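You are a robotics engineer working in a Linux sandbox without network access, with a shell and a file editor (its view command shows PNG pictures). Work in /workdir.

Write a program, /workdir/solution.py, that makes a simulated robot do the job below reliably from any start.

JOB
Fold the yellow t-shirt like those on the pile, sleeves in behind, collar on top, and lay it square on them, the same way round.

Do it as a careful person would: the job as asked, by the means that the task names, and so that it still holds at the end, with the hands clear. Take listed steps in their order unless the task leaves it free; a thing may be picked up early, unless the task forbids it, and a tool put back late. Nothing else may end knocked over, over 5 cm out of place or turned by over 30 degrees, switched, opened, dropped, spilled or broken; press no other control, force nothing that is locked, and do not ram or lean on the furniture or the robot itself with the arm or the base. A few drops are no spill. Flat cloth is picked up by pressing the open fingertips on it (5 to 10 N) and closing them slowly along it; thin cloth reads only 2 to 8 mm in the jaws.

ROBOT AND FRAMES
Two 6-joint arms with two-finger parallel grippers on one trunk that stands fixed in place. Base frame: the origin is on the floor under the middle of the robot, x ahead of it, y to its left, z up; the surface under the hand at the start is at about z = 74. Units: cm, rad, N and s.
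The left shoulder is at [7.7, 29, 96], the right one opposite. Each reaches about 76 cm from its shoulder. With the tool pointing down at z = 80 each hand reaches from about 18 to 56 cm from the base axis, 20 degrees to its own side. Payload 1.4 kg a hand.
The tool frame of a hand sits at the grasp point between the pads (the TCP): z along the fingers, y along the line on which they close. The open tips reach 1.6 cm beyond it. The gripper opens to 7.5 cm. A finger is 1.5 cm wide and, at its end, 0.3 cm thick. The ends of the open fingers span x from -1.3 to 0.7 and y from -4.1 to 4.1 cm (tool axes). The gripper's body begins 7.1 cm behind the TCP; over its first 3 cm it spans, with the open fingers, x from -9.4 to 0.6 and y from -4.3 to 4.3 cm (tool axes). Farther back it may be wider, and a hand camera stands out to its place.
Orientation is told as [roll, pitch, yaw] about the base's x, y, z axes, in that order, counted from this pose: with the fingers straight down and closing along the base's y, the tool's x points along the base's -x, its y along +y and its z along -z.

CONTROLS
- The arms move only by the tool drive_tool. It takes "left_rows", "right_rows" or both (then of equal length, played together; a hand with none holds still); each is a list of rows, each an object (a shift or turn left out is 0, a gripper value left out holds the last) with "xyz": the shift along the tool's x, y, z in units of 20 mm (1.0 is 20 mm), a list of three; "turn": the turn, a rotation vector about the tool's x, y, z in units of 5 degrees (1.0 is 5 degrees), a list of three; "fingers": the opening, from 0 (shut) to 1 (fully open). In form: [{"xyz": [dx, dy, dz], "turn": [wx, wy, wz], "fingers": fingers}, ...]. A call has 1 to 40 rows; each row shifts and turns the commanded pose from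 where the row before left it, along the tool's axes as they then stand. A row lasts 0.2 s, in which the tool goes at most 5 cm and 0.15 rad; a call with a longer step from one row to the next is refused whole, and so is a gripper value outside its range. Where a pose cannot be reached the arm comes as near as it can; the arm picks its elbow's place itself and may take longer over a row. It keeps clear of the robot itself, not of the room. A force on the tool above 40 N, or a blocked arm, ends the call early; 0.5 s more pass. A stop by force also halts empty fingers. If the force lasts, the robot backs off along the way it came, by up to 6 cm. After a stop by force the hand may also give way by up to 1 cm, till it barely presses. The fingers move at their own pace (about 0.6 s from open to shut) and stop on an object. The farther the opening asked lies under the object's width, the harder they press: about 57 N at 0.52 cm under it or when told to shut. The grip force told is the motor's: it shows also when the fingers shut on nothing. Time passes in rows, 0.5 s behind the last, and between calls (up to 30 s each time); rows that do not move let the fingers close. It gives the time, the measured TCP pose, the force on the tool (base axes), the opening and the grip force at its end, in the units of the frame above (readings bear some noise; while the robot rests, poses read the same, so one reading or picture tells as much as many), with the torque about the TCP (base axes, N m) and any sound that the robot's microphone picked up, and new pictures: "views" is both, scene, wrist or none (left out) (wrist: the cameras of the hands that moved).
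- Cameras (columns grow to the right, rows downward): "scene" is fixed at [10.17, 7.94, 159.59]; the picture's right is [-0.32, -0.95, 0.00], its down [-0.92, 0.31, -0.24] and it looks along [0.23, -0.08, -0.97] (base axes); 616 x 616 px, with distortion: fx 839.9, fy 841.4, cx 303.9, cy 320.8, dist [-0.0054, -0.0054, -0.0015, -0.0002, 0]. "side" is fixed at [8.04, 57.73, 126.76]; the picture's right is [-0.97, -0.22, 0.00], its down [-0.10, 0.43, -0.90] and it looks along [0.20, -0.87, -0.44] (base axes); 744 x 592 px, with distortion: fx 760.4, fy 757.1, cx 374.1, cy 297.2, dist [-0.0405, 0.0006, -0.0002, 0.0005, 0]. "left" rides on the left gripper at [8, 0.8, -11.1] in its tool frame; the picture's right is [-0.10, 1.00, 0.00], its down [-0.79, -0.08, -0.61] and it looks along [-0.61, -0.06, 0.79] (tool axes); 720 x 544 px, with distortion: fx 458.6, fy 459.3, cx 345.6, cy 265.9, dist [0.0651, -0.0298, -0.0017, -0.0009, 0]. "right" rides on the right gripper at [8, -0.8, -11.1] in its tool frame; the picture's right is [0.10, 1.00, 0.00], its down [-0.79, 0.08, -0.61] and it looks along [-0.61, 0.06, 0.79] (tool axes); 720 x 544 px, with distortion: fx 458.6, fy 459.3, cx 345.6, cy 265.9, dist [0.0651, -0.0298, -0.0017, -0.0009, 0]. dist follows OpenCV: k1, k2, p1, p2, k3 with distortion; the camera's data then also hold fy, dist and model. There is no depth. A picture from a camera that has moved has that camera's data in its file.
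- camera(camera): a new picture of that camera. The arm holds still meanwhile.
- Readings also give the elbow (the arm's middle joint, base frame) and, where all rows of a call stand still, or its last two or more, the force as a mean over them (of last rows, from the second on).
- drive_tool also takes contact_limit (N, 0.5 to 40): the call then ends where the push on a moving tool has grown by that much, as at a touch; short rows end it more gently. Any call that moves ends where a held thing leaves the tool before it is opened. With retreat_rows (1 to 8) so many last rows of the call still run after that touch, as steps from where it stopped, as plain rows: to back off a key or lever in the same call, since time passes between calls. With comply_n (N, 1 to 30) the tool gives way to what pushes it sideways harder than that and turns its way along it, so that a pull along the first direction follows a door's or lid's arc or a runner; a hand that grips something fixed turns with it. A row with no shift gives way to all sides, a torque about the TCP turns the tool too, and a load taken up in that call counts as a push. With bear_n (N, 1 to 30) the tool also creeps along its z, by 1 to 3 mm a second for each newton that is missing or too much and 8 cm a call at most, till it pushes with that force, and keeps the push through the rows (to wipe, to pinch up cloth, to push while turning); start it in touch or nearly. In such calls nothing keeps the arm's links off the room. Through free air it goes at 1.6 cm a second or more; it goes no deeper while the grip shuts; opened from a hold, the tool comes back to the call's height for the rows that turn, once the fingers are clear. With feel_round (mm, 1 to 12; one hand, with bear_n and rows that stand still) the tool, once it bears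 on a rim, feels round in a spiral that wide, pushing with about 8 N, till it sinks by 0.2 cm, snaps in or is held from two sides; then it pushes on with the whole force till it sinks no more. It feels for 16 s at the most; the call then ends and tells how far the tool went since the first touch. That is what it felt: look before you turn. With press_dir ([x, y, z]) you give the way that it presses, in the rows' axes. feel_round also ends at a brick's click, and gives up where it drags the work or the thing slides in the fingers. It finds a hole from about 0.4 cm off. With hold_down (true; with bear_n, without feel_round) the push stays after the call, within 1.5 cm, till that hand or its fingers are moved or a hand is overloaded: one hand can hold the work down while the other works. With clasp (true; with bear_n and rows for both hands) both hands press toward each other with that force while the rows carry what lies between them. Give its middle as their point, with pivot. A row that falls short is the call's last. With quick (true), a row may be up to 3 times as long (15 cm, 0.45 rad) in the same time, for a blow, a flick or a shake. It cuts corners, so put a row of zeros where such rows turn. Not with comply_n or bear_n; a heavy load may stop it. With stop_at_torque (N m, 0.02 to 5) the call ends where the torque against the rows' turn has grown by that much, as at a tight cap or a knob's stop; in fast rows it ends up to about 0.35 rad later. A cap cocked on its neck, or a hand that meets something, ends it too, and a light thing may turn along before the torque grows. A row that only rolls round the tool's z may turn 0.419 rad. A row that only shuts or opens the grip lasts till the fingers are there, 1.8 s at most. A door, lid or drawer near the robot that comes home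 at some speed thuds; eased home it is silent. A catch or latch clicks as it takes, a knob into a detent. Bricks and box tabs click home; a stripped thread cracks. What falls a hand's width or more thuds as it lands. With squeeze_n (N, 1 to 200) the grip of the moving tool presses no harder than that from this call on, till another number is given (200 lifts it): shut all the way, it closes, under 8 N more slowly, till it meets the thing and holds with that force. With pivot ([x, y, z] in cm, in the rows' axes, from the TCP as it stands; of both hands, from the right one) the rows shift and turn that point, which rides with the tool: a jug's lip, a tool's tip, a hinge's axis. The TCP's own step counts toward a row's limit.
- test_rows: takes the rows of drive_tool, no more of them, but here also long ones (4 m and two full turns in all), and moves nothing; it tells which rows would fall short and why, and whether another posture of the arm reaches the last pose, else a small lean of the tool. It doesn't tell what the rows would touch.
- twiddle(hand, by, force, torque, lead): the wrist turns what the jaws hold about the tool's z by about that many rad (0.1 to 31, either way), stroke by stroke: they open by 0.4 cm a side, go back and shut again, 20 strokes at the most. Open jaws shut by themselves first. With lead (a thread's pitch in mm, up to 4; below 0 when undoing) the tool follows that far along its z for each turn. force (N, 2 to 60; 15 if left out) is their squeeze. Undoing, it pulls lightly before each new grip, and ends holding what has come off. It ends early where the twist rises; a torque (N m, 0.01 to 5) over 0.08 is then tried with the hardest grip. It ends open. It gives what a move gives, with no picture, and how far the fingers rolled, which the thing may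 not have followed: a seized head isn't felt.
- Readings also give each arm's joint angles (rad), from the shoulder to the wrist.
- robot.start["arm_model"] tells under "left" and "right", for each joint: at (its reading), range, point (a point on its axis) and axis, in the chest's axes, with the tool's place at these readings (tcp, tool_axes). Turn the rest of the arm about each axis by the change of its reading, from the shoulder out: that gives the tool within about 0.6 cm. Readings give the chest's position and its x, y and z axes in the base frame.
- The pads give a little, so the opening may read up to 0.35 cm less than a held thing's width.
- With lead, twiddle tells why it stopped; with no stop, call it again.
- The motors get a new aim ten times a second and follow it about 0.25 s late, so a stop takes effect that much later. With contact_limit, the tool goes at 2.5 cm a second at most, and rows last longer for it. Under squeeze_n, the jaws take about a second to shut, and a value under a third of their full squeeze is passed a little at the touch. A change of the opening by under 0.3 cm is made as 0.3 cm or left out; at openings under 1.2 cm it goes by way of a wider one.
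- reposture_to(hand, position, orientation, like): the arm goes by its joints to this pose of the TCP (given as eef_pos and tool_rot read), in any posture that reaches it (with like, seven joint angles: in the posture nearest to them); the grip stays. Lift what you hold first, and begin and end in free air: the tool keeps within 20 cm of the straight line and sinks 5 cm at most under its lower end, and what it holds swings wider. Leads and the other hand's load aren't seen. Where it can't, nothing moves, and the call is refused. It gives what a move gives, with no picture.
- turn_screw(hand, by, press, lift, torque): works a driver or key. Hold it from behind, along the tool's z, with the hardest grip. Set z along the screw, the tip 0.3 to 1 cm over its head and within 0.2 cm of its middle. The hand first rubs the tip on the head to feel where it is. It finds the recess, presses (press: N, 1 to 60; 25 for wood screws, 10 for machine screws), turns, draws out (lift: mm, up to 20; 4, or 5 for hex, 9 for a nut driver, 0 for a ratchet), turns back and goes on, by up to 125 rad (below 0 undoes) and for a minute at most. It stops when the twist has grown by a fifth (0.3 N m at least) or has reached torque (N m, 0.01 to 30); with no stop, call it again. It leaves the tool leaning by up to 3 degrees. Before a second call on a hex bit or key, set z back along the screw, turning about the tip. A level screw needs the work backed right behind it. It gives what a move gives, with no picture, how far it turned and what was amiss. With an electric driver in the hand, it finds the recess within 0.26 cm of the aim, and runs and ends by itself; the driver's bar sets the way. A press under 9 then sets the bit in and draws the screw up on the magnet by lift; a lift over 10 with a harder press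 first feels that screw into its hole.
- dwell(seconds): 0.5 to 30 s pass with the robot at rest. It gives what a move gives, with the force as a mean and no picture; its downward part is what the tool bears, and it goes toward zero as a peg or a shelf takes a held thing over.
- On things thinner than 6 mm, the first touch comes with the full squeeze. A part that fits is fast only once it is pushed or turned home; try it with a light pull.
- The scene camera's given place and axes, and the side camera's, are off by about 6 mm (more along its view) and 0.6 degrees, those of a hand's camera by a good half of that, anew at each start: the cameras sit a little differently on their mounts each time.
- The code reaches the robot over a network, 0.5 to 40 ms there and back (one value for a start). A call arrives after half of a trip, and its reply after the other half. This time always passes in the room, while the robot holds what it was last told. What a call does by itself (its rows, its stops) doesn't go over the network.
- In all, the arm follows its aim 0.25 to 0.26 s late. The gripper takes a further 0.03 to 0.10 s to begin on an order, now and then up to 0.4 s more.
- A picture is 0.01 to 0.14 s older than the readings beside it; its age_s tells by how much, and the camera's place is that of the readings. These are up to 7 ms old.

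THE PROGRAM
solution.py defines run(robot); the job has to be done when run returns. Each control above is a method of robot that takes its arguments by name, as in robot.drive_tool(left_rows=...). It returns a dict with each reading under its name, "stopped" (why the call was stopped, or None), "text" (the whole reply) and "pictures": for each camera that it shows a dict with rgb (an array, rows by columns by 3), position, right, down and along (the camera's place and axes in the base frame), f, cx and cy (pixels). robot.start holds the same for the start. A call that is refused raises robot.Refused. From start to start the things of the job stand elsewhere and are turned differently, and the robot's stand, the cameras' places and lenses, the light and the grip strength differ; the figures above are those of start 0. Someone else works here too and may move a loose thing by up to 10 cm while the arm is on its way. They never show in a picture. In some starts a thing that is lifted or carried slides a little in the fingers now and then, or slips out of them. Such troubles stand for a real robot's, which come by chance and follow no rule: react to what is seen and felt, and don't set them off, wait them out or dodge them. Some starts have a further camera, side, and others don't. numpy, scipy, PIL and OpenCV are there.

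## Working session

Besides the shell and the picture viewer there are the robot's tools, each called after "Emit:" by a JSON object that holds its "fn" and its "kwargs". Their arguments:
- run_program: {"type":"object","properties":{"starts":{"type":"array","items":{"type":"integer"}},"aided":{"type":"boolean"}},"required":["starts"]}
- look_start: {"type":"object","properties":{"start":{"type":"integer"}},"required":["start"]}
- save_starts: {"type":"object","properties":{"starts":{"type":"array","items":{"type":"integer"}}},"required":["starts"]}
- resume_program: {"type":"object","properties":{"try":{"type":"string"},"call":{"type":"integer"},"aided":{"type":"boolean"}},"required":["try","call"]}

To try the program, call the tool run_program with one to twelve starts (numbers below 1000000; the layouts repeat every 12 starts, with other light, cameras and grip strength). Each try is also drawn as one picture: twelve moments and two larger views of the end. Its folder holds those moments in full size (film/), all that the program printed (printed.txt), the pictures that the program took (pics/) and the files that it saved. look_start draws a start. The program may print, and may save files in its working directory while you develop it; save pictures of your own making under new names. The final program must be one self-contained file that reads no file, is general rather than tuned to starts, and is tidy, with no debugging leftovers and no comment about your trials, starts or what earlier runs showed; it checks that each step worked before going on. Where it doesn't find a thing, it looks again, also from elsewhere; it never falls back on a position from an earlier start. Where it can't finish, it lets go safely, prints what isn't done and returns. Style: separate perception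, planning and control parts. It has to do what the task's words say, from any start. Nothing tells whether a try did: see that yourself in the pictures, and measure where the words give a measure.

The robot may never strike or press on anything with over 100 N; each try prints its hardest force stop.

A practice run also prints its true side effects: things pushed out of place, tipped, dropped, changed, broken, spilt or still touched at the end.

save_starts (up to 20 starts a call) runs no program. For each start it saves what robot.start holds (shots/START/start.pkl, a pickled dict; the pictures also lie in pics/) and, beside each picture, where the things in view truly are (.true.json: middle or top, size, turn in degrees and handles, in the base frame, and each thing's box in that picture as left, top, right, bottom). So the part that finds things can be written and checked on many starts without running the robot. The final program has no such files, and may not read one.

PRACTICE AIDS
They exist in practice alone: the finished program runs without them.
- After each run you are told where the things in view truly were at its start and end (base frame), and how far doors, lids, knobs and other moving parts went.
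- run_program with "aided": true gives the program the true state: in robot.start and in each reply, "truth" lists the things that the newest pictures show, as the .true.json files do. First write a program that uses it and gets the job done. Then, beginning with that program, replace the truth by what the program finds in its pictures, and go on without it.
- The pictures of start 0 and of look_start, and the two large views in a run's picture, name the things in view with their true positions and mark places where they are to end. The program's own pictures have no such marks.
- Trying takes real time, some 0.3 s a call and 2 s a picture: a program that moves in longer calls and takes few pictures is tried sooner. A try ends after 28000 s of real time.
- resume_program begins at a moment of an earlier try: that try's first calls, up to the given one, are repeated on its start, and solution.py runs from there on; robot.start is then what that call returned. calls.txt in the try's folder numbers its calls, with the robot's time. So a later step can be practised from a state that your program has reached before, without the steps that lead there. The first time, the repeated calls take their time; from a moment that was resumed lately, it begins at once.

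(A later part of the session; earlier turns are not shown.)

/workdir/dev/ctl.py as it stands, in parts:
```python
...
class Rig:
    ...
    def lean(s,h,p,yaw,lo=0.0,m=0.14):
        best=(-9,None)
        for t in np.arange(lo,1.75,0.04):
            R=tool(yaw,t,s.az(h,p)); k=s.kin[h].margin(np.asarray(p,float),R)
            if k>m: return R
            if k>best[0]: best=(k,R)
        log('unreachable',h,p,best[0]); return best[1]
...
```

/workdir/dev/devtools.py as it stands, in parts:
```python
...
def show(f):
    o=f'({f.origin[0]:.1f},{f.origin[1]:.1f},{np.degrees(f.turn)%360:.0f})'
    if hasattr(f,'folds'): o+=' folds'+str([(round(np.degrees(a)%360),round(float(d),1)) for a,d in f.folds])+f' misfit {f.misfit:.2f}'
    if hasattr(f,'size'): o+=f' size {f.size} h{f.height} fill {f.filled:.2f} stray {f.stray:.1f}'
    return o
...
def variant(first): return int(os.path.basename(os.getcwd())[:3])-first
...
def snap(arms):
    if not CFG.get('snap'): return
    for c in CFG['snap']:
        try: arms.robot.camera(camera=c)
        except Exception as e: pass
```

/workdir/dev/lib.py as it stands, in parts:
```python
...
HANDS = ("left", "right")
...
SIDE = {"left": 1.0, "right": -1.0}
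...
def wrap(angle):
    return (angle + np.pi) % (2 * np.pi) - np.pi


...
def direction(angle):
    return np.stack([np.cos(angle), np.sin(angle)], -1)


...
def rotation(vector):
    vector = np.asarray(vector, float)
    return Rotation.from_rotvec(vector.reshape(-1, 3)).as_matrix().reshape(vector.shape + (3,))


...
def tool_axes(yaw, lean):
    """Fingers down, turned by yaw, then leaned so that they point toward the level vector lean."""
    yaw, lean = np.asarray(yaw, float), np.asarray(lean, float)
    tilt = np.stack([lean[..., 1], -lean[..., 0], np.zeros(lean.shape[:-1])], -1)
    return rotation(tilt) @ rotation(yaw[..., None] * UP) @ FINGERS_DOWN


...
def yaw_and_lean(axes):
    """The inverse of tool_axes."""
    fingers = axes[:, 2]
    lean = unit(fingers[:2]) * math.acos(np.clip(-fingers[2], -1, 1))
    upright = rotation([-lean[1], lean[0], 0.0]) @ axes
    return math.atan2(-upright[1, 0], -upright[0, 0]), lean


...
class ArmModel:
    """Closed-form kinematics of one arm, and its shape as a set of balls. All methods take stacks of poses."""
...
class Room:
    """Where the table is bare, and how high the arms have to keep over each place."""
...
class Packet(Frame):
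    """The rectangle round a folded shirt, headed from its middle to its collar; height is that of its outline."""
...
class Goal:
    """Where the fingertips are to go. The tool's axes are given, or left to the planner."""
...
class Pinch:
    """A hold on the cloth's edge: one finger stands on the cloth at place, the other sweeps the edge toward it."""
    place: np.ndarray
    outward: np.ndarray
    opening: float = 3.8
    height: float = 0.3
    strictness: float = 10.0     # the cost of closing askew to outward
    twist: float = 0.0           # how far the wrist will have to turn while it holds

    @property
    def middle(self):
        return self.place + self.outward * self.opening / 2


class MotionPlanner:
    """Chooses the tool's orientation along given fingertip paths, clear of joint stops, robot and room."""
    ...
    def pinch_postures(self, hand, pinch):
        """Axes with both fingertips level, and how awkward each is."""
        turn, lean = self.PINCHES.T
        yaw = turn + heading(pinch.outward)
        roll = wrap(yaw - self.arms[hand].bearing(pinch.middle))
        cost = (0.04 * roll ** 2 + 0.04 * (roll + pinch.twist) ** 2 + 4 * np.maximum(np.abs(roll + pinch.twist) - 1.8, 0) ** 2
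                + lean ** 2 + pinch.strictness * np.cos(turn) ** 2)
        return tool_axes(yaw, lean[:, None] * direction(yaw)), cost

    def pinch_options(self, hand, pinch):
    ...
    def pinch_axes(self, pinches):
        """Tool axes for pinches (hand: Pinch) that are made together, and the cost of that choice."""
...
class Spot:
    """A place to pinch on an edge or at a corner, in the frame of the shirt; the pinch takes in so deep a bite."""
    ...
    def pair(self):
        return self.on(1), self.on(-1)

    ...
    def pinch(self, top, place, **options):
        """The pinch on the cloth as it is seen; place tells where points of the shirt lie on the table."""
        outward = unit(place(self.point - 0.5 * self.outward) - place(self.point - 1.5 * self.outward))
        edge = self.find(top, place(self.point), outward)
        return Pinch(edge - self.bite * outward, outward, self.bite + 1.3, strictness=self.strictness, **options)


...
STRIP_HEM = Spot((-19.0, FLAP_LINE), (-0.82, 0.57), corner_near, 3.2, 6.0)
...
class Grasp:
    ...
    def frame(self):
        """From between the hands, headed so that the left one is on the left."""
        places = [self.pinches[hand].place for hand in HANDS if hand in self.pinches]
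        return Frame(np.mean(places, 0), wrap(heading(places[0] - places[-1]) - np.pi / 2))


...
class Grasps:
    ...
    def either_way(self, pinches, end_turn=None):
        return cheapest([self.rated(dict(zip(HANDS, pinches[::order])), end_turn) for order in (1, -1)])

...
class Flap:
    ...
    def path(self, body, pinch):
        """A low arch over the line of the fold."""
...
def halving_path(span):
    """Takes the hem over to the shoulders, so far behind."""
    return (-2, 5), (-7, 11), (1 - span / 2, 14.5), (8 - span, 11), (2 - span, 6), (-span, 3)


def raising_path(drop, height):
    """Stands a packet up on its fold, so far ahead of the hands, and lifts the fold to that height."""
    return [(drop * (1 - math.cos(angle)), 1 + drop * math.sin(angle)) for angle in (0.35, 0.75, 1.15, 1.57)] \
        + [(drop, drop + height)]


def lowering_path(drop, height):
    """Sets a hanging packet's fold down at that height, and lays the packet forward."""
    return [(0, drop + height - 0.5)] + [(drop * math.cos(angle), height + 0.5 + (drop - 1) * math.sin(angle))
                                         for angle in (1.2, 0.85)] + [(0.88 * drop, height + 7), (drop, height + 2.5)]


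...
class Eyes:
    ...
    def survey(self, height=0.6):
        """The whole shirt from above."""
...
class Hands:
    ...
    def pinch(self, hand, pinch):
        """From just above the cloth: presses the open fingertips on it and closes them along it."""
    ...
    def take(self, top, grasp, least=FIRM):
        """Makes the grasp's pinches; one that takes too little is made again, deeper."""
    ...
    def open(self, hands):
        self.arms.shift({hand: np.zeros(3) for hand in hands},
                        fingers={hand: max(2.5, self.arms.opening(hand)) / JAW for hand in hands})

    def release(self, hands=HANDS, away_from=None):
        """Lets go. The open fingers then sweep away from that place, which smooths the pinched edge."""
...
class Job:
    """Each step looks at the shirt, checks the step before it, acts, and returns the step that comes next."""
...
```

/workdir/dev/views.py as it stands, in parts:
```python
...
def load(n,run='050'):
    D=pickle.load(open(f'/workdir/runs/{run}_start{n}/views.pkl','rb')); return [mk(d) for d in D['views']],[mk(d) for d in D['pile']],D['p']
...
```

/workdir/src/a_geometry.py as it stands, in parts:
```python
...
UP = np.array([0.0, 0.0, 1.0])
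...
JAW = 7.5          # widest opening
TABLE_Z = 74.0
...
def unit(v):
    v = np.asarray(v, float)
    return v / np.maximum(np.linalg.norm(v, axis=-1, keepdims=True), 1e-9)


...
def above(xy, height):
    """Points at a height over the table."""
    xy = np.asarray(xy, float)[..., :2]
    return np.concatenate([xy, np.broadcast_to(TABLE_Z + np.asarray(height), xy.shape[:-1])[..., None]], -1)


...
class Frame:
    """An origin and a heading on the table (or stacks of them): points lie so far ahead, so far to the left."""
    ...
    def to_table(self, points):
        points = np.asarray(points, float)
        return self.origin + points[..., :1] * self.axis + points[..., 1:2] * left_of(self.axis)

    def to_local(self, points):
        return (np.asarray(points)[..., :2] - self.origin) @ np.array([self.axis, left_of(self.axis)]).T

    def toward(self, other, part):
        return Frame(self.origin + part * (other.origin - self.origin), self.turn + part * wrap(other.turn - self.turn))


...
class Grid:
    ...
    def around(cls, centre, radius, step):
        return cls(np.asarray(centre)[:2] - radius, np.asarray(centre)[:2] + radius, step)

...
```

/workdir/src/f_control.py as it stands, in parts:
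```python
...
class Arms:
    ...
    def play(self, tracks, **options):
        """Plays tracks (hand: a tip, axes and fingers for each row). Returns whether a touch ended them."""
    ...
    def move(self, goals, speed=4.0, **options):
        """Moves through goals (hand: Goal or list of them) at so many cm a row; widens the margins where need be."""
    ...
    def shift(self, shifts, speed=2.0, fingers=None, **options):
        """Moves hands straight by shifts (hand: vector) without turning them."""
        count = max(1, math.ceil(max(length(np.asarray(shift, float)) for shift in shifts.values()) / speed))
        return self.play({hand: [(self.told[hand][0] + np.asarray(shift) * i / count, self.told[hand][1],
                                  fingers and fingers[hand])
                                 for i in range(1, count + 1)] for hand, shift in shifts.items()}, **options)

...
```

```bash
cd /workdir; cat src/h_job.py; cat dev/devtools.py; cat tools/build.py
```

```text
# ======================================================================================
# The job
# ======================================================================================

class Job:
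    """Each step looks at the shirt, checks the step before it, acts, and returns the step that comes next."""

    MAX_STEPS = 60

    def __init__(self, robot):
        self.start, self.refused = robot.start, robot.Refused
        self.start = start_of(robot)  # DEV
        models = {hand: ArmModel(self.start, hand) for hand in HANDS}
        self.room = Room()
        planner = MotionPlanner(models, self.room)
        self.arms = Arms(robot, planner, Calibration(models))
        self.eyes = Eyes(self.arms, self.room)
        self.hands = Hands(self.arms, self.eyes)
        self.grasps, self.sites, self.recogniser = Grasps(planner), Sites(planner), Recogniser()
        self.lane = None         # of the last lay by one tip
        self.tip_lays = 0        # so many of these in a row
        self.hangs = []          # the names of the hangs since then
        self.flaps = 0           # so many side folds since the shirt lay flat
        self.expected = None     # how the last step was to leave the shirt

    def run(self):
        step, misses = self.get_bearings, 0
        step = restore(self) or step  # DEV
        for _ in range(self.MAX_STEPS):
            if checkpoint(self, step): return True  # DEV
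            try:
                step, misses = step(), 0
            except (Trouble, self.refused) as trouble:
                log("  TROUBLE", trouble)  # DEV
                misses = misses + 1 if isinstance(trouble, Missed) else 0
                if not 0 < misses < 3:
                    self.let_go()
                    step = self.spread if self.room.pile else self.get_bearings
            if step is None:
                return True
        return False

    def let_go(self):
        """After trouble: cloth that still hangs from a hand is laid on the table."""
        self.tip_lays = 0
        hanging = [hand for hand in self.hands.held if self.arms.opening(hand) > Hands.EMPTY
                   and self.arms.tip(hand)[2] > TABLE_Z + 10]
        with suppress(Trouble, self.refused):
            self.hands.release([hand for hand in HANDS if hand not in hanging[:1]])
            if hanging:
                self.eyes.park([OTHER[hanging[0]]])
                self.lay_by_one_tip(self.arms.tip(hanging[0])[:2])
        with suppress(Trouble, self.refused):
            self.hands.release()

    def get_bearings(self):
        views = [View(name, picture) for name, picture in self.start["pictures"].items()]
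        for view in views:
            self.room.add(view)
        self.room.update()
        views = self.eyes.calibrate(self.eyes.survey(2.0).centre) + self.eyes.scan_table()
        self.find_pile(find_patch(views, RED, 5.0, self.room.heights < TABLE_Z + Room.WALL))
        return self.spread

    def find_pile(self, near):
        if near is None:
            raise Trouble("the pile is not in sight")
        self.room.pile = pile_in(self.eyes.survey_stack(RED, near))
        self.room.update()
        log("  PILE", show(self.room.pile))  # DEV

    # Spreading the shirt out, face down with its collar toward the robot

    def spread(self):
        top = self.eyes.survey(0.6 if self.lane else 2.0)
        if top.area > 600 and len(self.hangs) < 6:
            layout = self.recogniser.layout(top)
            options = list(self.grasps.hangs(top, layout)) if layout.misfit < 1.15 else []
            log("  LAYOUT", show(layout), top.print_at, layout.face(top), [(h.name, h.detour, round(g.cost, 1)) for h, g in options])  # DEV
            if options:
                return self.hang(top, *min(options, key=lambda option: option[0].detour + 0.7 * option[1].cost
                                           + 2.5 * self.hangs[-2:].count(option[0].name)))
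        if self.tip_lays >= 2:
            grasp = self.grasps.ends(top, self.lane.axis)
            log("  ENDS", round(grasp.gap, 1), round(grasp.cost, 1))  # DEV
            if grasp.cost < AWKWARD and grasp.gap > (35.5 if self.tip_lays < 4 else 32):
                log("  LAY ends")  # DEV
                self.lay_by_both_hands(top, grasp, BY_BOTH_ENDS, 45)
                return self.spread
        hand_costs = {hand: self.sites.lane(BY_ONE_TIP, [hand], 0)[1] for hand in HANDS}
        grasp = self.grasps.tip(top, self.lane.origin if self.tip_lays else top.centre,
                                {hand: cost - min(hand_costs.values()) for hand, cost in hand_costs.items()})
        self.hands.take(top, grasp)
        self.lay_by_one_tip(grasp.frame.origin)
        return self.spread

    def lay_by_one_tip(self, place):
        """The point that hung lowest comes to lie at the lane's far end; it is mostly a corner."""
        self.lane, self.hands.gap = self.sites.lane(BY_ONE_TIP, self.hands.held, 0)[0], 0.0
        log("  LAY one tip", show(self.lane))  # DEV
        self.hands.lay(BY_ONE_TIP, Frame(place, 0.0), self.lane)
        self.tip_lays, self.hangs = self.tip_lays + 1, []

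    def lay_by_both_hands(self, top, grasp, lay, width):
        lane, cost = self.sites.lane(lay, HANDS, width)
        log("  lane", show(lane), round(cost, 1))  # DEV
        self.hands.take(top, grasp)
        self.hands.lay(lay, grasp.frame, lane)
        self.tip_lays = 0
        return lane

    def hang(self, top, hang, grasp):
        log("  LAY", hang.name, hang.detour)  # DEV
        lane = self.lay_by_both_hands(top, grasp, hang.lay(), hang.width)
        self.hangs.append(hang.name)
        if hang.detour:
            return self.spread
        self.expected = Layout(lane.to_table(hang.laid(np.zeros(2))), lane.turn + np.pi, np.zeros((0, 2)))
        return self.check_flat

    def check_flat(self):
        top = self.eyes.survey()
        body = self.expected.fitted(top, sleeves=False).fitted(top, sleeves=False)
        cloth = body.to_local(top.points)
        sleeves = [np.sum(side * cloth[:, 1] > Shirt.HEM[1] + 1) * top.grid.step ** 2 for side in (1, -1)]
        log("  FLAT", show(body), np.round(sleeves), top.print_at)  # DEV
        if body.misfit > 0.8 or min(sleeves) < 10 or top.print_at is not None:
            return self.spread
        self.expected, self.flaps = body, 0
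        return self.fold_side(top)

    # Folding

    def fold_side(self, top=None):
        top, body = top or self.eyes.survey(), self.expected
        flaps = Flap.due(top, body)
        if not flaps:
            return self.fold_hem(top)
        if self.flaps >= 6:
            raise Trouble("the sides do not stay folded in")
        for flap in flaps:
            log("  FLAP", flap.spot.point)  # DEV
            grasp = self.grasps.either_hand(flap.spot.pinch(top, body.to_table))
            (hand, pinch), = grasp.pinches.items()
            self.hands.take(top, grasp)
            self.hands.turn_over(flap.path(body, pinch), pinch.place)
            self.flaps += 1
        return self.fold_side

    def fold_hem(self, top):
        strip = Packet.around(top, self.expected.turn)
        log("  STRIP", show(strip))  # DEV
        if np.abs(strip.size - [37.5, 2 * FLAP_LINE]).max() > 3.0 or strip.filled < 0.8:
            raise Trouble("the sides are not folded in neatly")
        corner = replace(STRIP_HEM, point=strip.size / 2 * (-1, 1))
        grasp = self.grasps.either_way([spot.pinch(top, strip.to_table, height=0.6) for spot in corner.pair()])
        self.hands.take(top, grasp)
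        fold = strip.size[0] / 2 - self.room.pile.size[0] - 0.5
        span = 2 * (fold - strip.to_local(grasp.frame.origin)[0]) - 0.3
        log("  HALVE", round(span, 1))  # DEV
        lane = Frame(grasp.frame.origin, strip.turn + np.pi)
        self.hands.follow(lane, halving_path(span))
        self.hands.release(away_from=lane.to_table((50, 0)))
        self.expected = strip
        return self.lay_on_pile

    def lay_on_pile(self):
        """Takes the packet by its open end and turns it over onto the pile."""
        self.find_pile(self.room.pile.origin)
        top = self.eyes.survey(1.5)
        packet, pile = Packet.around(top, self.expected.turn), self.room.pile
        log("  PACKET", show(packet))  # DEV
        if np.abs(packet.size - pile.size).max() > 3.5 or packet.filled < 0.75:
            raise Trouble("the shirt is not folded neatly")
        end = replace(PACKET_END, point=(packet.size[0] / 2 - 1.5, PACKET_END.point[1]))
        grasp = self.grasps.either_way([spot.pinch(top, packet.to_table, height=1.2) for spot in end.pair()], pile.turn)
        self.hands.take(top, grasp, least=0.3)
        snap(self.arms)  # DEV
        held = packet.to_local(grasp.frame.origin) * (1, -1)
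        drop, level = held[0] + packet.size[0] / 2 + 0.5, pile.height + 1.0
        lane = Frame(pile.to_table(held - [drop - 0.5, 0]), pile.turn - wrap(grasp.frame.turn - packet.turn - np.pi))
        self.hands.follow(grasp.frame, raising_path(drop, level + 3))
        snap(self.arms)  # DEV
        raised = Frame(grasp.frame.to_table((drop, 0)), grasp.frame.turn)
        self.hands.carry([(raised.toward(lane, part), 0, drop + level + 3) for part in (0.33, 0.67, 1)])
        self.hands.follow(lane, lowering_path(drop, level), 2.0)
        self.hands.release(away_from=lane.to_table((-30, 0)))
        return self.inspect

    def inspect(self):
        pile = self.room.pile
        top = self.eyes.survey_stack(YELLOW, pile.origin)
        packet = Packet.around(top, pile.turn)
        log("  FINAL", show(packet), pile.to_local(packet.origin), np.degrees(wrap(packet.turn - pile.turn)).round(1))  # DEV
        self.eyes.park()


def run(robot):
    if not Job(robot).run():
        print("The shirt is not folded and laid on the pile.")
import json,glob,time,os,pickle,numpy as np,cv2
from scipy.spatial.transform import Rotation as _R
np.set_printoptions(precision=1,suppress=True,linewidth=250,legacy='1.25')
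_log=None; _t=[time.time()]; T0=time.time(); N=[0]
def log(*a):
    global _log
    if not os.getcwd().startswith('/workdir/runs'): return print(*a)
    if _log is None: _log=open('log.txt','a')
    print(*a,file=_log,flush=True)
def truth(arms,name='yellow'):
    for t in arms.reading.get('truth',[]):
        if name in t['name']: return t
def tlog(arms):
    y=truth(arms)
    if y: log('  T',y['own_corners'],y['neck'],y['lies_open'],y['top_z']); return np.array(y['own_corners']),np.array(y['neck'])
def trace(arms,reply,hands):
    H=('left','right')
    with open('cmd.jsonl','a') as f: f.write(json.dumps({'t':arms.reading['time_s'],'p':{h:arms.read_pose(h)[0].tolist() for h in H},'sent':{h:[arms.sent[h][0].tolist(),arms.sent[h][1].tolist()] for h in H}})+'\n')
    o=f"t={reply['time_s']} ({time.time()-_t[0]:.0f}s)"; _t[0]=time.time()
    for h in hands:
        p,R=arms.pose(h); c,C=arms.told[h]
        o+=f" {h[0]}:{p} e{p-c} {np.degrees(np.linalg.norm(_R.from_matrix(R@C.T).as_rotvec())):.1f}d F{arms.force(h).round(0)} w{arms.opening(h)}"
    ex={k[:150]:str(v)[:100] for k,v in reply.items() if k not in arms.robot.start and k not in('pictures','truth','text') and not any(w in k for w in('allow','mean','stop'))}
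    log(o.replace('  ',' '),(reply['stopped'] or '')[:80].replace('the force on the tool changed by as much as was asked','touch'),ex or '')
def dump(arms,top):
    N[0]+=1; tlog(arms)
    cl=top.cloth
    if not cl.any(): return
    c=np.argwhere(cl); lo=np.maximum(c.min(0)-60,0); hi=c.max(0)+60; sl=(slice(lo[0],hi[0]),slice(lo[1],hi[1]))
    pickle.dump(dict(low=top.grid.place(lo),step=top.grid.step,height=top.height,classes=top.classes[sl],pattern=top.pattern[sl].astype(np.float16),colours=top.colours[sl],truth=arms.reading.get('truth'),t=arms.reading['time_s']),open(f'top{N[0]:02d}.pkl','wb'))
    log('  SURVEY',N[0],'area',round(top.grid.area(cl)),'t',arms.reading['time_s'],'cpu',round(time.process_time()),'real',round(time.time()-T0))
def mark(points):
    f=f'top{N[0]:02d}.pkl'
    if os.path.exists(f): d=pickle.load(open(f,'rb')); d['marks']=points; pickle.dump(d,open(f,'wb'))
def save_state(**k): pickle.dump(k,open('state.pkl','wb'))
def resume(arms):
    H=('left','right'); found=None
    if arms.reading['time_s']>0:
        best=9
        for f in sorted(glob.glob(f'/workdir/runs/*_start{start_no()}/cmd.jsonl')):
            for l in open(f):
                e=json.loads(l)
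                if 'sent' in e and abs(e['t']-arms.reading['time_s'])<20:
                    d=max(np.abs(np.array(e['p'][h])-arms.read_pose(h)[0]).max() for h in H)+0.01*abs(e['t']-arms.reading['time_s'])
                    if d<=best: best=d; arms.sent={h:(np.array(e['sent'][h][0]),np.array(e['sent'][h][1])) for h in H}; found=f
        log('match',round(best,2))
        log('resumed',found)
        st=pickle.load(open(os.path.dirname(found)+'/state.pkl','rb')); pickle.dump(st,open('state.pkl','wb'))
        if len(st['errors']['left'])==12: st['errors']=pickle.load(open(f'/workdir/dev/err{start_no()}.pkl','rb'))
        arms.calibration.adopt(st['errors']); arms.recalibrate()
        return st
def start_of(robot):
    return robot.start if 'arm_model' in robot.start else pickle.load(open(f'/workdir/shots/{start_no() if start_no()<60 else 0}/start.pkl','rb'))
def start_no(): return int(os.getcwd().split('start')[-1].split('_')[0])
def overlay(view,pts,name,marks=()):
    im=view.rgb[...,::-1].copy()
    for p in view.project(pts):
        if abs(p).max()<2000: cv2.circle(im,tuple(int(x) for x in p),1,(255,0,255),-1)
    for m in marks: cv2.drawMarker(im,tuple(int(x) for x in view.project(np.asarray(m))),(255,255,0),cv2.MARKER_CROSS,14,1)
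    cv2.imwrite(name,im)
def show(f):
    o=f'({f.origin[0]:.1f},{f.origin[1]:.1f},{np.degrees(f.turn)%360:.0f})'
    if hasattr(f,'folds'): o+=' folds'+str([(round(np.degrees(a)%360),round(float(d),1)) for a,d in f.folds])+f' misfit {f.misfit:.2f}'
    if hasattr(f,'size'): o+=f' size {f.size} h{f.height} fill {f.filled:.2f} stray {f.stray:.1f}'
    return o
def _pack(x): return (type(x).__name__,dict(x.__dict__)) if hasattr(x,'origin') else x
def _unpack(x,G): return G[x[0]](**x[1]) if isinstance(x,tuple) else x
KEYS=('lane','tip_lays','hangs','flaps','expected'); CFG={'stop':(),'max_t':1e9,'steps':99}
def calls():
    return CFG.get('calls',0)
def checkpoint(job,step):
    t=job.arms.reading['time_s']; log('STEP',step.__name__,'t',t,'call',calls())
    st=dict(step=step.__name__,errors=job.arms.calibration.errors,seen=job.room.seen,pile=_pack(job.room.pile),sent=job.arms.sent,t=t,call=calls(),
            p={h:job.arms.read_pose(h)[0] for h in('left','right')},**{k:_pack(getattr(job,k)) for k in KEYS})
    pickle.dump(st,open(f'state{calls():04d}.pkl','wb')); CFG['steps']-=1
    return step.__name__ in CFG['stop'] or t>CFG['max_t'] or CFG['steps']<0
def restore(job):
    A=job.arms; t=A.reading['time_s']
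    class Counting:
        def __init__(s,r): s.r=r
        def __getattr__(s,k):
            f=getattr(s.r,k)
            if not callable(f) or k=='Refused': return f
            def g(**kw): CFG['calls']=calls()+1; return f(**kw)
            return g
    A.robot=Counting(A.robot)
    if t==0: return None
    best=(9,)
    for f in sorted(glob.glob(f'/workdir/runs/*_start{start_no()}/state0*.pkl')):
        s=pickle.load(open(f,'rb')); d=max(np.abs(s['p'][h]-A.read_pose(h)[0]).max() for h in s['p'])+0.1*abs(s['t']-t)
        if d<best[0]-1e-6: best=(d,f,s)
    d,f,s=best; log('resumed',f,round(d,2)); G=type(job).__init__.__globals__; CFG['calls']=s['call']
    A.sent={h:(v[0]+A.read_pose(h)[0]-s['p'][h],v[1]) for h,v in s['sent'].items()}; A.calibration.adopt(s['errors']); A.recalibrate(); job.room.seen=s['seen']; job.room.pile=_unpack(s['pile'],G); job.room.update()
    for k in KEYS:
        if k in s: setattr(job,k,_unpack(s[k],G))
    return getattr(job,s['step'])
def variant(first): return int(os.path.basename(os.getcwd())[:3])-first
def start_of(robot):
    if 'arm_model' in robot.start:
        if os.getcwd().startswith('/workdir/runs'): pickle.dump({k:v for k,v in robot.start.items() if k in('arm_model','chest position')},open(f'/workdir/dev/models/{start_no()}.pkl','wb'))
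        return robot.start
    return pickle.load(open(f'/workdir/dev/models/{start_no()}.pkl','rb'))

def snap(arms):
    if not CFG.get('snap'): return
    for c in CFG['snap']:
        try: arms.robot.camera(camera=c)
        except Exception as e: pass
"""build.py dev [exp.py | python text] | lib | final"""
import sys,glob,re,os
src=''.join(open(f).read() for f in sorted(glob.glob('/workdir/src/*.py')))
if sys.argv[1]=='final':
    src=''.join(l for l in src.splitlines(True) if not l.rstrip().endswith('# DEV'))
    open('/workdir/solution.py','w').write(src)
else:
    src="import sys; sys.path.insert(0,'/workdir/dev')\nfrom devtools import *\n"+src
    open('/workdir/dev/lib.py','w').write(src)
    src+='''
_run=run
def run(robot):
    import traceback
    try: _run(robot)
    except Exception: log(traceback.format_exc()[-900:]); print('EXC')
    log('END cpu',round(time.process_time()),'real',round(time.time()-T0))
'''
    for a in sys.argv[2:]: src+='\n'+(open(a).read() if os.path.exists(a) else a)+'\n'
    if sys.argv[1]=='dev': open('/workdir/solution.py','w').write(src)
```

```bash
cd /workdir; ls runs/069_start5; cut -c1-230 runs/069_start5/log.txt | sed -n '/STRIP/,$p' | head -70; grep STEP runs/069_start5/log.txt
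```

```text
calls.txt
cmd.jsonl
film
film.png
log.txt
pics
printed.txt
solution.py
state0230.pkl
state0257.pkl
state0271.pkl
state0298.pkl
state0315.pkl
state0348.pkl
top01.pkl
top02.pkl
top03.pkl
top04.pkl
top05.pkl
top06.pkl
top07.pkl
  STRIP (42.9,-0.5,185) size [38.  17.8] h0.6 fill 0.96 stray 0.9
  pinch {'left': (array([58.8,  7.2]), 0.0, array([ 27., -32.])), 'right': (array([58.9, -4.5]), 0.0, array([24., 42.]))} 1.48
t=455.4 (4s) l:[60.  9.3 78.4] e[-0.3 0.4 -0.4] 2.0d F[ 3. -2. -2.] w4.49 r:[61.9 -5.8 79.2] e[ 0.7 -0.2 0.1] 2.0d F[-3. -1. 1.] w4.49  
t=456.1 (0s) l:[60.7 9. 78.8] e[ 0.4 0.1 -0. ] 0.6d F[ 5. -1. -1.] w4.49 r:[61.3 -5.9 78.9] e[ 0.1 -0.2 -0.3] 0.7d F[-4. -0. 0.] w4.49  
  close left [-0.4  0.3] 0.31
  close right [ 0.  -0.4] 0.47
t=457.4 (3s) l:[60.7 8.6 77.4] e[0.4 0. 0.5] 0.7d F[-0. 0. 1.] w4.49  
t=461.6 (12s) l:[60.8 6.6 74.6] e[ 2.3 -0.6 -0.1] 5.0d F[4. 1. 5.] w0.21  
t=462.7 (2s) r:[60.5 -5.8 76.7] e[-0.3 -0.5 -0.3] 1.4d F[-0. 0. 1.] w4.49  
t=467.1 (11s) r:[59.9 -4.1 74.2] e[1. 0.1 0. ] 3.4d F[ 3. -1. 5.] w0.28  
  HELD [0.21, 0.28] 11.7
  HALVE 31.0
  violation 0.31
t=473.4 (19s) l:[28.2 4.2 75.3] e[ 0.3 -0.1 -0.7] 1.2d F[1. 1. 3.] w0.2 r:[28.4 -7.3 76.7] e[-0.1 -0. -0.3] 1.5d F[ 0. -0. 1.] w0.27  
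t=474.4 (3s) l:[28.3 4. 75.4] e[ 0.4 -0.2 -0.6] 1.3d F[ 0. -1. 2.] w2.49 r:[28.2 -7.3 76.6] e[-0.3 -0.1 -0.4] 0.6d F[-1. -1. 1.] w2.46  
t=476.7 (5s) l:[24.7 3.7 81.6] e[ 0.2 -0.4 -0.6] 1.8d F[ 0. 0. -1.] w2.49 r:[24.9 -7.7 82.8] e[-0.2 0.1 -0.6] 0.9d F[ 1. -0. -2.] w2.46  
STEP lay_on_pile t 476.7 call 315
t=480.2 (2s) l:[27.8 44.3 99.3] e[-0.2 0.3 -0.6] 1.6d F[-1. -0. -2.] w7.49  
t=483.7 (2s) r:[ 22.7 -31.9 100.1] e[ 0.2 0.1 -0.5] 0.5d F[-0. -0. -1.] w7.49  
t=484.5 (0s) r:[ 22.5 -31.9 100.1] e[-0.1 0.1 -0.5] 0.6d F[-0. -0. -2.] w7.49  
  violation 3.88
  violation 4.87
  violation 9.28
  skipped a view
t=486.3 (2s) r:[ 25.1 -31.3 100.6] e[-0.5 0.2 -0.5] 2.0d F[-0. -1. -2.] w7.49  
t=487.0 (0s) r:[ 25.3 -31.5 100.5] e[-0.3 0. -0.6] 1.1d F[-1. 0. -1.] w7.49  
  T [[28.0, 0.6, 75.1], [21.2, -6.5, 74.2], [33.9, 0.2, 74.7], [34.7, -4.5, 74.9]] [25.9, -1.2, 74.2] 0.28 80.0
  SURVEY 5 area 315 t 487.0 cpu 10 real 206
  PILE (29.3,-39.5,2) size [18.8 17.7] h5.0 fill 0.94 stray 0.3
t=490.8 (3s) r:[ 27.7 -43.7 99.6] e[-0.3 0.3 -0.4] 2.0d F[-1. -0. -2.] w7.49  
  T [[28.0, 0.6, 75.1], [21.2, -6.5, 74.2], [33.9, 0.2, 74.7], [34.7, -4.5, 74.9]] [25.9, -1.2, 74.2] 0.28 80.0
  SURVEY 6 area 328 t 490.8 cpu 11 real 209
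  PACKET (32.0,-1.4,172) size [20.3 18.8] h1.5 fill 0.86 stray 0.2
  pinch {'left': (array([30.1,  4.7]), 0.0, array([ -5., -36.])), 'right': (array([24.8, -6.3]), 30.0, array([-14.,  33.]))} 2.77
t=496.7 (4s) l:[27.2 5.3 79.4] e[-0.3 0.3 -0.3] 1.2d F[ 1. -1. 1.] w5.1 r:[21.5 -6.7 79. ] e[-0.4 -0.4 -0.4] 1.9d F[-0. 0. 1.] w5.1  
t=497.4 (0s) l:[27.6 5. 79.5] e[ 0. -0.1 -0.2] 0.6d F[0. 0. 2.] w5.1 r:[22. -6.4 79. ] e[ 0. -0.1 -0.4] 1.1d F[-1. 0. 0.] w5.1  
  close left [-0.3 -1.2] 0.36
  close right [-0.3  0.3] 0.77
t=498.7 (3s) l:[27.6 5.3 77.3] e[ 0.  0. -0.3] 0.6d F[ 0. -2. 2.] w5.1  
t=503.5 (13s) l:[30.3 4. 74.9] e[ 0.2 -1. -0. ] 2.0d F[-3. 2. 6.] w0.39  
t=504.6 (4s) r:[22.5 -7.6 77.4] e[-0.2 -0.2 -0.4] 1.9d F[-1. -1. 1.] w5.1  
t=509.4 (15s) r:[24.4 -6.2 73.8] e[-0.7 0.3 0. ] 2.8d F[-3. -2. 8.] w0.38  
  HELD [0.39, 0.38] 12.2
t=514.0 (15s) l:[44.1 -2.4 98.2] e[ 0.3 -0.5 -0. ] 2.0d F[-4. 3. -3.] w0.38 r:[ 38.9 -12.7 97.4] e[ 0.2 0.2 -0.6] 1.4d F[ 1. 1. -1.] w0.36  
t=519.1 (16s) l:[ 17.5 -34.9 98.5] e[ 0.3 -0.6 0.2] 2.0d F[-1. 3. -1.] w0.38 r:[ 21.1 -45.6 98. ] e[-0.1 0. -0.2] 0.4d F[-0. 2. -2.] w0.36  
t=522.7 (12s) l:[ 31.1 -28.8 82.4] e[-0.4 0.2 -0.1] 1.2d F[-1. -0. 2.] w0.36 r:[ 35.2 -40.4 82.5] e[-0.3 0.1 -0. ] 0.8d F[0. 0. 1.] w0.35  
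t=523.6 (3s) l:[ 31.3 -29.  82.4] e[-0.2 0. -0.1] 0.7d F[-3. 5. 0.] w2.46 r:[ 35.4 -40.6 82.4] e[-0.1 -0.1 -0.1] 0.6d F[0. 0. 1.] w2.45  
t=526.0 (7s) l:[ 34.6 -27.5 88.2] e[-0. -0.1 -0.7] 0.4d F[-0. 0. -2.] w2.46 r:[ 39.1 -40.  88.3] e[ 0.1 -0.2 -0.6] 0.8d F[ 1. 0. -2.] w2.45  
STEP inspect t 526.0 call 348
t=531.5 (3s) l:[ 28.  43.9 100.3] e[-0. -0.1 0.3] 1.0d F[-2. -0. -0.] w7.48  
t=534.0 (1s) r:[ 22.8 -32.2 100.2] e[ 0.3 -0.1 -0.4] 2.0d F[-0. -1. 2.] w7.5  
t=534.8 (0s) r:[ 22.7 -32.1 100.3] e[ 0.1 -0.1 -0.3] 0.8d F[-0. -2. 0.] w7.5  
  violation 3.87
  violation 4.85
  violation 8.79
  skipped a view
t=536.5 (2s) r:[ 25.3 -31.4 100.8] e[-0.4 0.2 -0.4] 2.0d F[-2. -0. -2.] w7.5  
t=537.3 (0s) r:[ 25.5 -31.5 100.8] e[-0.2 0.1 -0.4] 0.4d F[ 0. -1. -1.] w7.5  
t=540.6 (3s) r:[ 19.4 -22.8 97.4] e[ 0.1 0.2 -0.4] 0.4d F[1. 1. 1.] w7.5  
t=541.3 (0s) r:[ 19.4 -22.9 97.4] e[ 0.1 0.1 -0.4] 0.2d F[-1. -0. 1.] w7.5  
  violation 5.89
  violation 6.74
  violation 9.37
  skipped a view
  T [[34.3, -32.7, 81.0], [38.9, -42.3, 82.9], [28.8, -29.1, 76.5], [24.7, -29.6, 79.2]] [24.4, -22.6, 74.2] 0.31 84.7
  SURVEY 7 area 334 t 541.3 cpu 15 real 312
  FINAL (29.7,-34.1,38) size [15.3 29.3] h7.5 fill 0.74 stray 0.8 [0.6 5.5] 36.0
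t=544.1 (3s) r:[ 27.8 -43.7 99.6] e[-0.2 0.3 -0.4] 2.0d F[-2. 0. -0.] w7.5  
END cpu 16 real 313
STEP check_flat t 344.1 call 230
STEP fold_side t 383.0 call 257
STEP fold_side t 403.0 call 271
STEP fold_side t 445.2 call 298
STEP lay_on_pile t 476.7 call 315
STEP inspect t 526.0 call 348
```

```bash
cd /workdir; cat tools/pick.py tools/tops.py tools/brief.py tools/sheet.py tools/sub.py; cat exp/p4.py
```

```text
"""pick.py cols width size run_start:no ..."""
import sys,glob; sys.path.insert(0,'/workdir/tools')
from tops import *
T=[];L=[]
for a in sys.argv[4:]:
    r,k=a.split(':'); r=r if '_' in r else r+'_start*'; r=r.replace('_','_start') if 'start' not in r else r
    o,lab=render(glob.glob(f'/workdir/runs/{r}/top{int(k):02d}.pkl')[0],float(sys.argv[3])); T.append(o); L.append(a+' '+lab)
sheet(T,int(sys.argv[1]),int(sys.argv[2]),'/workdir/v/a.jpg',L)
"""tops.py run [starts] : sheet of surveys, one row per start"""
import sys,glob,pickle,cv2,numpy as np,re,os
sys.path.insert(0,'/workdir/tools'); from sheet import sheet
def render(f,size=62,marks=True,res=0.15):
    d=pickle.load(open(f,'rb')); im=d['colours']; st=d['step']; n=int(size/st)
    c=np.argwhere(d['classes']==3); ctr=(c.min(0)+c.max(0))//2 if len(c) else np.array(im.shape[:2])//2
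    P=np.pad(im,((n,n),(n,n),(0,0))); lo=ctr-n//2; o=P[lo[0]+n:lo[0]+2*n,lo[1]+n:lo[1]+2*n][::-1,::-1,::-1].copy(); low=d['low']+lo*st
    o=np.clip(o*(150/max(np.percentile(o[...,2],90),60)),0,255).astype(np.uint8)
    px=lambda p:(int(n-1-(p[1]-low[1])/st),int(n-1-(p[0]-low[0])/st))
    for v in range(-60,100,10):
        cv2.putText(o,str(v),(px([0,v])[0]-8,n-3),0,0.35,(255,255,255)); cv2.putText(o,str(v),(0,px([v,0])[1]+3),0,0.35,(255,255,255))
    y=[t for t in (d['truth'] or []) if 'yellow' in t['name']]; lab=''
    if y and marks:
        for p,col in zip(y[0]['own_corners']+[y[0]['neck']],[(0,0,255)]*2+[(255,0,0)]*2+[(255,255,255)]): cv2.circle(o,px(p),4,col,1 if p[2]<74.35 else 2)
        lab=str(y[0]['lies_open'])
    for p in d.get('marks',[]): cv2.drawMarker(o,px(p),(255,0,255),cv2.MARKER_CROSS,10,2)
    return o,lab
if __name__=='__main__':
    run=sys.argv[1]; w=int(os.environ.get('W',250)); size=float(os.environ.get('S',56)); sel=os.environ.get('K')
    dirs=sorted(glob.glob(f'/workdir/runs/{run}_start*'),key=lambda d:int(d.split('start')[-1]))
    if len(sys.argv)>2: dirs=[d for d in dirs if d.split('start')[-1] in sys.argv[2:]]
    rows=[eval(f"sorted(glob.glob(d+'/top*.pkl'))[{sel or ':'}]") for d in dirs]; m=max(map(len,rows)); T=[];L=[]
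    cols=int(os.environ.get('C',0))
    for d,r in zip(dirs,rows):
        for k in range(len(r) if cols else m):
            if k<len(r): o,lab=render(r[k],size); T.append(o); L.append(d.split('start')[-1]+':'+r[k][-6:-4]+' '+lab)
            else: T.append(np.zeros((9,9,3),np.uint8)); L.append('')
    sheet(T,cols or m,w,'/workdir/v/a.jpg',L)
"""brief.py run [starts]: one line per start"""
import sys,glob,re
dirs=sorted(glob.glob(f'/workdir/runs/{sys.argv[1]}_start*'),key=lambda d:int(d.split('start')[-1]))
if len(sys.argv)>2: dirs=[d for d in dirs if d.split('start')[-1] in sys.argv[2:]]
for d in dirs:
    o=d.split('/')[-1][4:].replace('start','')+': '; t=0
    for l in open(d+'/log.txt'):
        l=l.strip()
        if l.startswith('STEP'): t=l.split()[3]; c=l.split()[5]
        if l.startswith('LAY '):
            k={'one':'A','ends':'B','side':'C','hem':'H','shoulders':'S'}[l.split()[1]]
            o+=k.lower() if l.endswith('7.0') else k
            if k=='S': o+=f'@{c}'
        if l.startswith('weak'): o+='~'
        if l.startswith('FLAT'): o+=f"[{re.search(r'misfit (.{4})',l)[1]}@{c}]"
        if l.startswith('FLAP'): o+='f'
        if l.startswith('HALVE'): o+=f' half@{c}'
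        if l.startswith('PACKET'): o+=f' P@{c}'
        if l.startswith('FINAL'): o+=' '+re.sub(r'FINAL \S+','FIN',l)
        if l.startswith('TROUBLE'): o+=' !'+l[8:48]+'! '
        if 'leant' in l: o+=' LEANT '
        if l.startswith('Traceback') or 'Error' in l: o+=' EXC '+l[:80]
        if l.startswith('END '): o+=f' |t{t} '+l[4:]
    print(o)
import sys,cv2,numpy as np
def sheet(ims,cols,w,out,labels=None):
    T=[]
    for i,im in enumerate(ims):
        if isinstance(im,str):
            lab=im; im=cv2.imread(im)
        h=int(round(im.shape[0]*w/im.shape[1]))
        im=cv2.resize(im,(w,h),interpolation=cv2.INTER_AREA)
        if labels: cv2.putText(im,str(labels[i]),(4,16),0,0.5,(255,255,255),1,cv2.LINE_AA)
        T.append(im)
    H=max(t.shape[0] for t in T)
    rows=(len(T)+cols-1)//cols
    S=np.zeros((rows*H,cols*w,3),np.uint8)
    for i,t in enumerate(T):
        S[(i//cols)*H:(i//cols)*H+t.shape[0],(i%cols)*w:(i%cols+1)*w]=t
    cv2.imwrite(out,S)
if __name__=='__main__':
    out,cols,w=sys.argv[1],int(sys.argv[2]),int(sys.argv[3])
    f=sys.argv[4:]
    sheet(f,cols,w,out,[x.replace('/pics','').replace('.png','')[-24:] for x in f])
def sub(p,*pairs):
    s=open(p).read()
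    for a,b in pairs:
        assert a in s,(p,a)
        s=s.replace(a,b)
    open(p,'w').write(s)
# hem op: (u or 'c', line, du, extra) ; sleeve op: (du,line,extra)
V=[((('c',7.5,3.0,1.0),('c',7.0,4.5,2.0)),(0,8.3,-1)),
   (((-14,7.7,3.0,1.0),(-14,7.2,3.0,3.0)),(1.5,8.3,-1)),
   (((-12,7.7,2.0,3.0),(-12,7.7,2.0,0.5)),(1.5,8.3,-2.5)),
   (((-16.5,7.2,4.5,1.0),(-16.5,7.2,3.0,-0.5)),(0,8.3,-2.5))][variant(62)%4]
def flap(job,top,body,pinch,line,du,extra,lean=0.6):
    grasp=job.grasps.either_hand(pinch); (hand,pinch),=grasp.pinches.items()
    job.hands.take(top,grasp); yaw=job.hands.held[hand]+grasp.frame.turn
    u,v0=body.to_local(pinch.place); side=np.sign(v0); v0=abs(v0); r=v0-line; v1=2*line-v0+1.3; H=r+extra; vp=max(v0-H+0.5,v1+0.5)
    pts=np.array([(u+du*k,side*v,z) for k,v,z in ((0.2,v0-0.35*(v0-vp),0.55*H),(0.6,vp,H),(0.9,v1+0.25*(vp-v1),0.6*H+0.5),(1,v1,2.0))])
    out=unit(body.to_table((u,side*v0))-body.to_table(pts[-1]))
    job.hands.move({hand:[Goal(t,yaw=yaw,lean=lean*out) for t in above(body.to_table(pts),pts[:,2])]},2.0)
    log('  from',u,v0)
    job.hands.release(away_from=pinch.place)
def fold_side(job,top=None):
    body=job.expected
    for side,(u,line,du,extra) in zip((1,-1),V[0]):
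        spot=HEM_CORNER if u=='c' else Spot((u,14.1),(0,1),edge_at,2.0,6.0)
        flap(job,top,body,spot.on(side).pinch(top,body.to_table),line,du,extra)
    top=job.eyes.survey(); du,line,extra=V[1]
    for side in (1,-1):
        c=body.to_local(top.outline); c=c[(c[:,0]>-2)]; tip=c[(side*c[:,1]).argmax()]; out=body.to_table((0,side))-body.origin
        flap(job,top,body,Pinch(body.to_table(tip)-2.2*out,out,3.5,strictness=6),line,du,extra)
    top=job.eyes.survey()
    log('  STRIP',show(Packet.around(top,body.turn)))
Job.fold_side=fold_side
```

```bash
cd /workdir; python3 - <<'E'
import sys; sys.path.insert(0,'tools'); from sub import sub
sub('src/d_motion.py',
("""    twist: float = 0.0           # how far the wrist will have to turn while it holds
""","""    twist: float = 0.0           # how far the wrist will have to turn while it holds
    scoop: float = 0.0           # the outer finger is lowered by this tilt, to reach the table beside a stack
    yaw: float = None            # of a hand that holds cloth already, and cannot turn round
"""),
("""        return tool_axes(yaw, lean[:, None] * direction(yaw)), cost
""","""        if pinch.yaw is not None:
            cost += 100 * (np.abs(wrap(yaw - pinch.yaw)) > np.pi / 2)
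        tilt = rotation(np.outer(pinch.scoop * np.sign(turn), (1, 0, 0)))
        return tool_axes(yaw, lean[:, None] * direction(yaw)) @ tilt, cost
"""))
E
cat > /tmp/t.py <<'E'
import sys,pickle; sys.path.insert(0,'/workdir/dev')
from lib import *
st=pickle.load(open('/workdir/dev/models/5.pkl','rb'))
arms={h:ArmModel(st,h) for h in HANDS}; room=Room(); room.heights=np.full(Room.GRID.shape,74.0); P=MotionPlanner(arms,room)
for sc in (0,0.2,0.35):
  for ang in (0,0.6):
    o=f'sc {sc} ang {ang}: '
    for x in (26,27,28,29,30,32):
        ps={h:Pinch(np.array([x,SIDE[h]*6.2]),np.array([-np.cos(ang),SIDE[h]*np.sin(ang)]),5.1,1.0,6.0,scoop=sc) for h in HANDS}
        ax,c=P.pinch_axes(ps); y=ax['left'][:,1]; y=y*np.sign(y[:2]@ps['left'].outward)
        o+=f' {x}:{c:.1f} y{y*100} l{np.degrees(yaw_and_lean(ax["left"])[1]).round()}' if x in(28,) else f' {x}:{c:.1f}'
    print(o)
E
python3 tools/build.py lib; python3 /tmp/t.py
```

```text
sc 0 ang 0:  26:3.8 27:1.5 28:1.2 y[-100.    0.   -0.] l[ -0. -42.] 29:1.2 30:1.2 32:1.2
sc 0 ang 0.6:  26:1.0 27:1.0 28:0.9 y[-82.5  56.5   0. ] l[-10. -15.] 29:0.9 30:0.9 32:0.9
sc 0.2 ang 0:  26:1.3 27:1.3 28:1.3 y[-98.   13.3  14.8] l[-13. -41.] 29:1.4 30:1.4 32:1.4
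sc 0.2 ang 0.6:  26:1.3 27:1.2 28:1.2 y[-75.3  63.5  17.2] l[-27. -18.] 29:1.2 30:1.2 32:1.1
sc 0.35 ang 0:  26:1.5 27:1.5 28:1.5 y[-96.5   6.3  25.5] l[-15. -43.] 29:1.5 30:1.5 32:1.5
sc 0.35 ang 0.6:  26:1.8 27:1.8 28:1.8 y[-69.7  64.6  31.3] l[-30.  -7.] 29:1.8 30:1.8 32:1.8
```

```bash
cd /workdir; python3 - <<'E'
import sys; sys.path.insert(0,'tools'); from sub import sub
sub('src/d_motion.py',
("""        tilt = rotation(np.outer(pinch.scoop * np.sign(turn), (1, 0, 0)))
        return tool_axes(yaw, lean[:, None] * direction(yaw)) @ tilt, cost
""","""        tilt = rotation(np.c_[direction(yaw), 0 * yaw] * pinch.scoop * np.sign(turn)[:, None])
        return tilt @ tool_axes(yaw, lean[:, None] * direction(yaw)), cost
"""))
E
python3 tools/build.py lib; python3 /tmp/t.py
```

```text
sc 0 ang 0:  26:3.8 27:1.5 28:1.2 y[-100.    0.   -0.] l[ -0. -42.] 29:1.2 30:1.2 32:1.2
sc 0 ang 0.6:  26:1.0 27:1.0 28:0.9 y[-82.5  56.5   0. ] l[-10. -15.] 29:0.9 30:0.9 32:0.9
sc 0.2 ang 0:  26:3.8 27:3.5 28:3.4 y[-92.1  33.5 -19.9] l[  2. -26.] 29:2.1 30:1.3 32:1.2
sc 0.2 ang 0.6:  26:0.8 27:0.8 28:0.7 y[-80.9  55.3 -19.9] l[ -1. -21.] 29:0.7 30:0.7 32:0.7
sc 0.35 ang 0:  26:7.3 27:4.7 28:3.3 y[-88.3  32.1 -34.3] l[  9. -29.] 29:3.1 30:3.0 32:1.3
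sc 0.35 ang 0.6:  26:2.3 27:1.1 28:0.9 y[-77.5  53.  -34.3] l[  2. -31.] 29:0.7 30:0.6 32:0.6
```

```bash
cd /workdir; cat > exp/p5.py <<'E'
VAR=[dict(sc=0.2,ang=0.6,regrasp=0),dict(sc=0.2,ang=0.6,regrasp=1),dict(sc=0.35,ang=0.6,regrasp=0),dict(sc=0.1,ang=0.6,regrasp=0)][variant(70)%4]
def skew(yaw): return wrap(2*yaw+np.pi)/2
def flip(H,lane,path,parts,speed=2.5,last=None):
    goals={h:[Goal(above(lane.to_table((a,SIDE[h]*H.gap/2)),z),yaw=H.held[h]+lane.turn-2*k*skew(H.held[h])) for (a,z),k in zip(path,parts)] for h in H.held}
    for h in goals:
        if last: goals[h].append(last[h])
        H.held[h]-=2*parts[-1]*skew(H.held[h])
    H.move(goals,speed)
def unpinch(H,hand,pinch,again=False):
    A=H.arms; closing=unit(A.told[hand][1][:2,1]); sweep=closing*np.sign(closing@pinch.outward)*pinch.opening/2
    A.shift({hand:above(pinch.place,pinch.height+1.2)-A.tip(hand)},speed=0.8)
    tip,axes=A.told[hand]
    wait=[(tip,axes,None)]*math.ceil(3+(tip[2]-TABLE_Z-pinch.height)/0.32)
    op=[(tip+np.r_[sweep,0]*p,axes,pinch.opening/JAW*p) for p in np.linspace(0.25,1,4)]
    A.play({hand:wait+op},bear_n=4.0,press_dir=(axes.T@-UP).tolist())
    A.shift({hand:3*UP},speed=1.5); H.held.pop(hand)
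def fold_hem(job,top):
    H=job.hands
    strip=Packet.around(top,job.expected.turn); log('  STRIP',show(strip))
    corner=replace(STRIP_HEM,point=strip.size/2*(-1,1))
    grasp=job.grasps.either_way([spot.pinch(top,strip.to_table,height=0.6) for spot in corner.pair()])
    H.take(top,grasp)
    start=strip.to_local(grasp.frame.origin); goal=strip.size[0]/2-4.7; span=goal-start[0]; log('  HALVE',round(span,1),start)
    lane=Frame(strip.to_table((start[0],0)),strip.turn+np.pi)
    ends={h:Pinch(lane.to_table((-span,SIDE[h]*H.gap/2)),direction(lane.turn+np.pi-SIDE[h]*0.6),5.0,1.0,6.0,yaw=H.held[h]+lane.turn-2*skew(H.held[h])) for h in HANDS}
    axes,cost=H.planner.pinch_axes(ends); log('  ends',cost,{h:np.degrees([H.held[h],skew(H.held[h])]) for h in HANDS})
    flip(H,lane,halving_path(span)[:-1],(0.1,0.3,0.6,0.9,1),last={h:Goal(above(ends[h].place,3.2),axes[h]) for h in HANDS})
    snap(job.arms)
    for h in HANDS: unpinch(H,h,ends[h])
    job.expected=strip
    return job.lay_on_pile
def lay_on_pile(job):
    H=job.hands; top=job.eyes.survey(1.5)
    packet,pile=Packet.around(top,job.expected.turn),job.room.pile; log('  PACKET',show(packet))
    strip=job.expected; a=VAR['ang']
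    end=Spot((strip.size[0]/2-2.0,strip.size[1]/2-1.0),(np.cos(a),np.sin(a)),edge_at,3.6,6.0)
    grasp=job.grasps.either_way([spot.pinch(top,strip.to_table,height=1.0,scoop=VAR['sc']) for spot in end.pair()],pile.turn)
    H.take(top,grasp,least=0.3); snap(job.arms)
    held=packet.to_local(grasp.frame.origin)*(1,-1)
    drop,level=held[0]+packet.size[0]/2+0.5,pile.height+1.0
    lane=Frame(pile.to_table(held-[drop-0.5,0]),pile.turn-wrap(grasp.frame.turn-packet.turn-np.pi))
    flip(H,grasp.frame,raising_path(drop,level+3),(0.1,0.2,0.35,0.5,0.5)) if 0 else None
    sk={h:skew(H.held[h]) for h in HANDS}; h0=dict(H.held)
    def go(stations,parts,speed):
        H.move({h:[Goal(above(l.to_table((x,SIDE[h]*H.gap/2)),z),yaw=h0[h]+l.turn-2*k*sk[h]) for (l,x,z),k in zip(stations,parts)] for h in HANDS},speed)
    go([(grasp.frame,*p) for p in raising_path(drop,level+3)],(0.1,0.2,0.35,0.5,0.5),2.5); snap(job.arms)
    raised=Frame(grasp.frame.to_table((drop,0)),grasp.frame.turn)
    go([(raised.toward(lane,p),0,drop+level+3) for p in (0.33,0.67,1)],(0.5,)*3,2.5)
    go([(lane,*p) for p in lowering_path(drop,level)],(0.5,0.6,0.7,0.9,1),2.0); snap(job.arms)
    H.release(away_from=lane.to_table((-30,0)))
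    return job.inspect
Job.fold_hem=fold_hem; Job.lay_on_pile=lay_on_pile
E
python3 tools/build.py dev "CFG['snap']=('scene',)" exp/p5.py
```

```text
(no output)
```

Emit:
{"fn": "resume_program", "kwargs": {"try": "069_start5", "call": 298, "aided": true}}

```text
start 5: the program ran to its end; ended at 543 s after 57 calls; force stops 0; side effects: none; picture: runs/070_start5/film.png
truly, at the start (base frame, cm): yellow t-shirt middle [38.1, -11.4, 76.2], its own corners (two of the hem, then the upper outer ends) [[31.6, -14.7, 75.7], [32.6, -11.6, 74.1], [37.8, -14.3, 74.1], [35.1, -0.2, 74.1]], the middle of its top edge [41.9, -10.6, 74.4], 24% lying open; folded red t-shirt middle [29.7, -39.1, 79.1], turned -88.0 degrees; folded white t-shirt middle [29.7, -39.6, 77.0], turned -87.0 degrees; folded blue t-shirt middle [30.2, -39.1, 75.0], turned -90.0 degrees
truly, at the end (base frame, cm): yellow t-shirt middle [30.9, -40.0, 81.4], its own corners (two of the hem, then the upper outer ends) [[38.0, -37.8, 82.5], [37.7, -46.6, 81.6], [31.1, -38.0, 81.3], [30.4, -42.7, 81.4]], the middle of its top edge [39.1, -40.1, 81.8], 28% lying open; folded red t-shirt middle [29.7, -39.1, 79.1], turned -89.0 degrees; folded white t-shirt middle [29.7, -39.6, 77.0], turned -87.0 degrees; folded blue t-shirt middle [30.2, -39.1, 75.0], turned -90.0 degrees
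```

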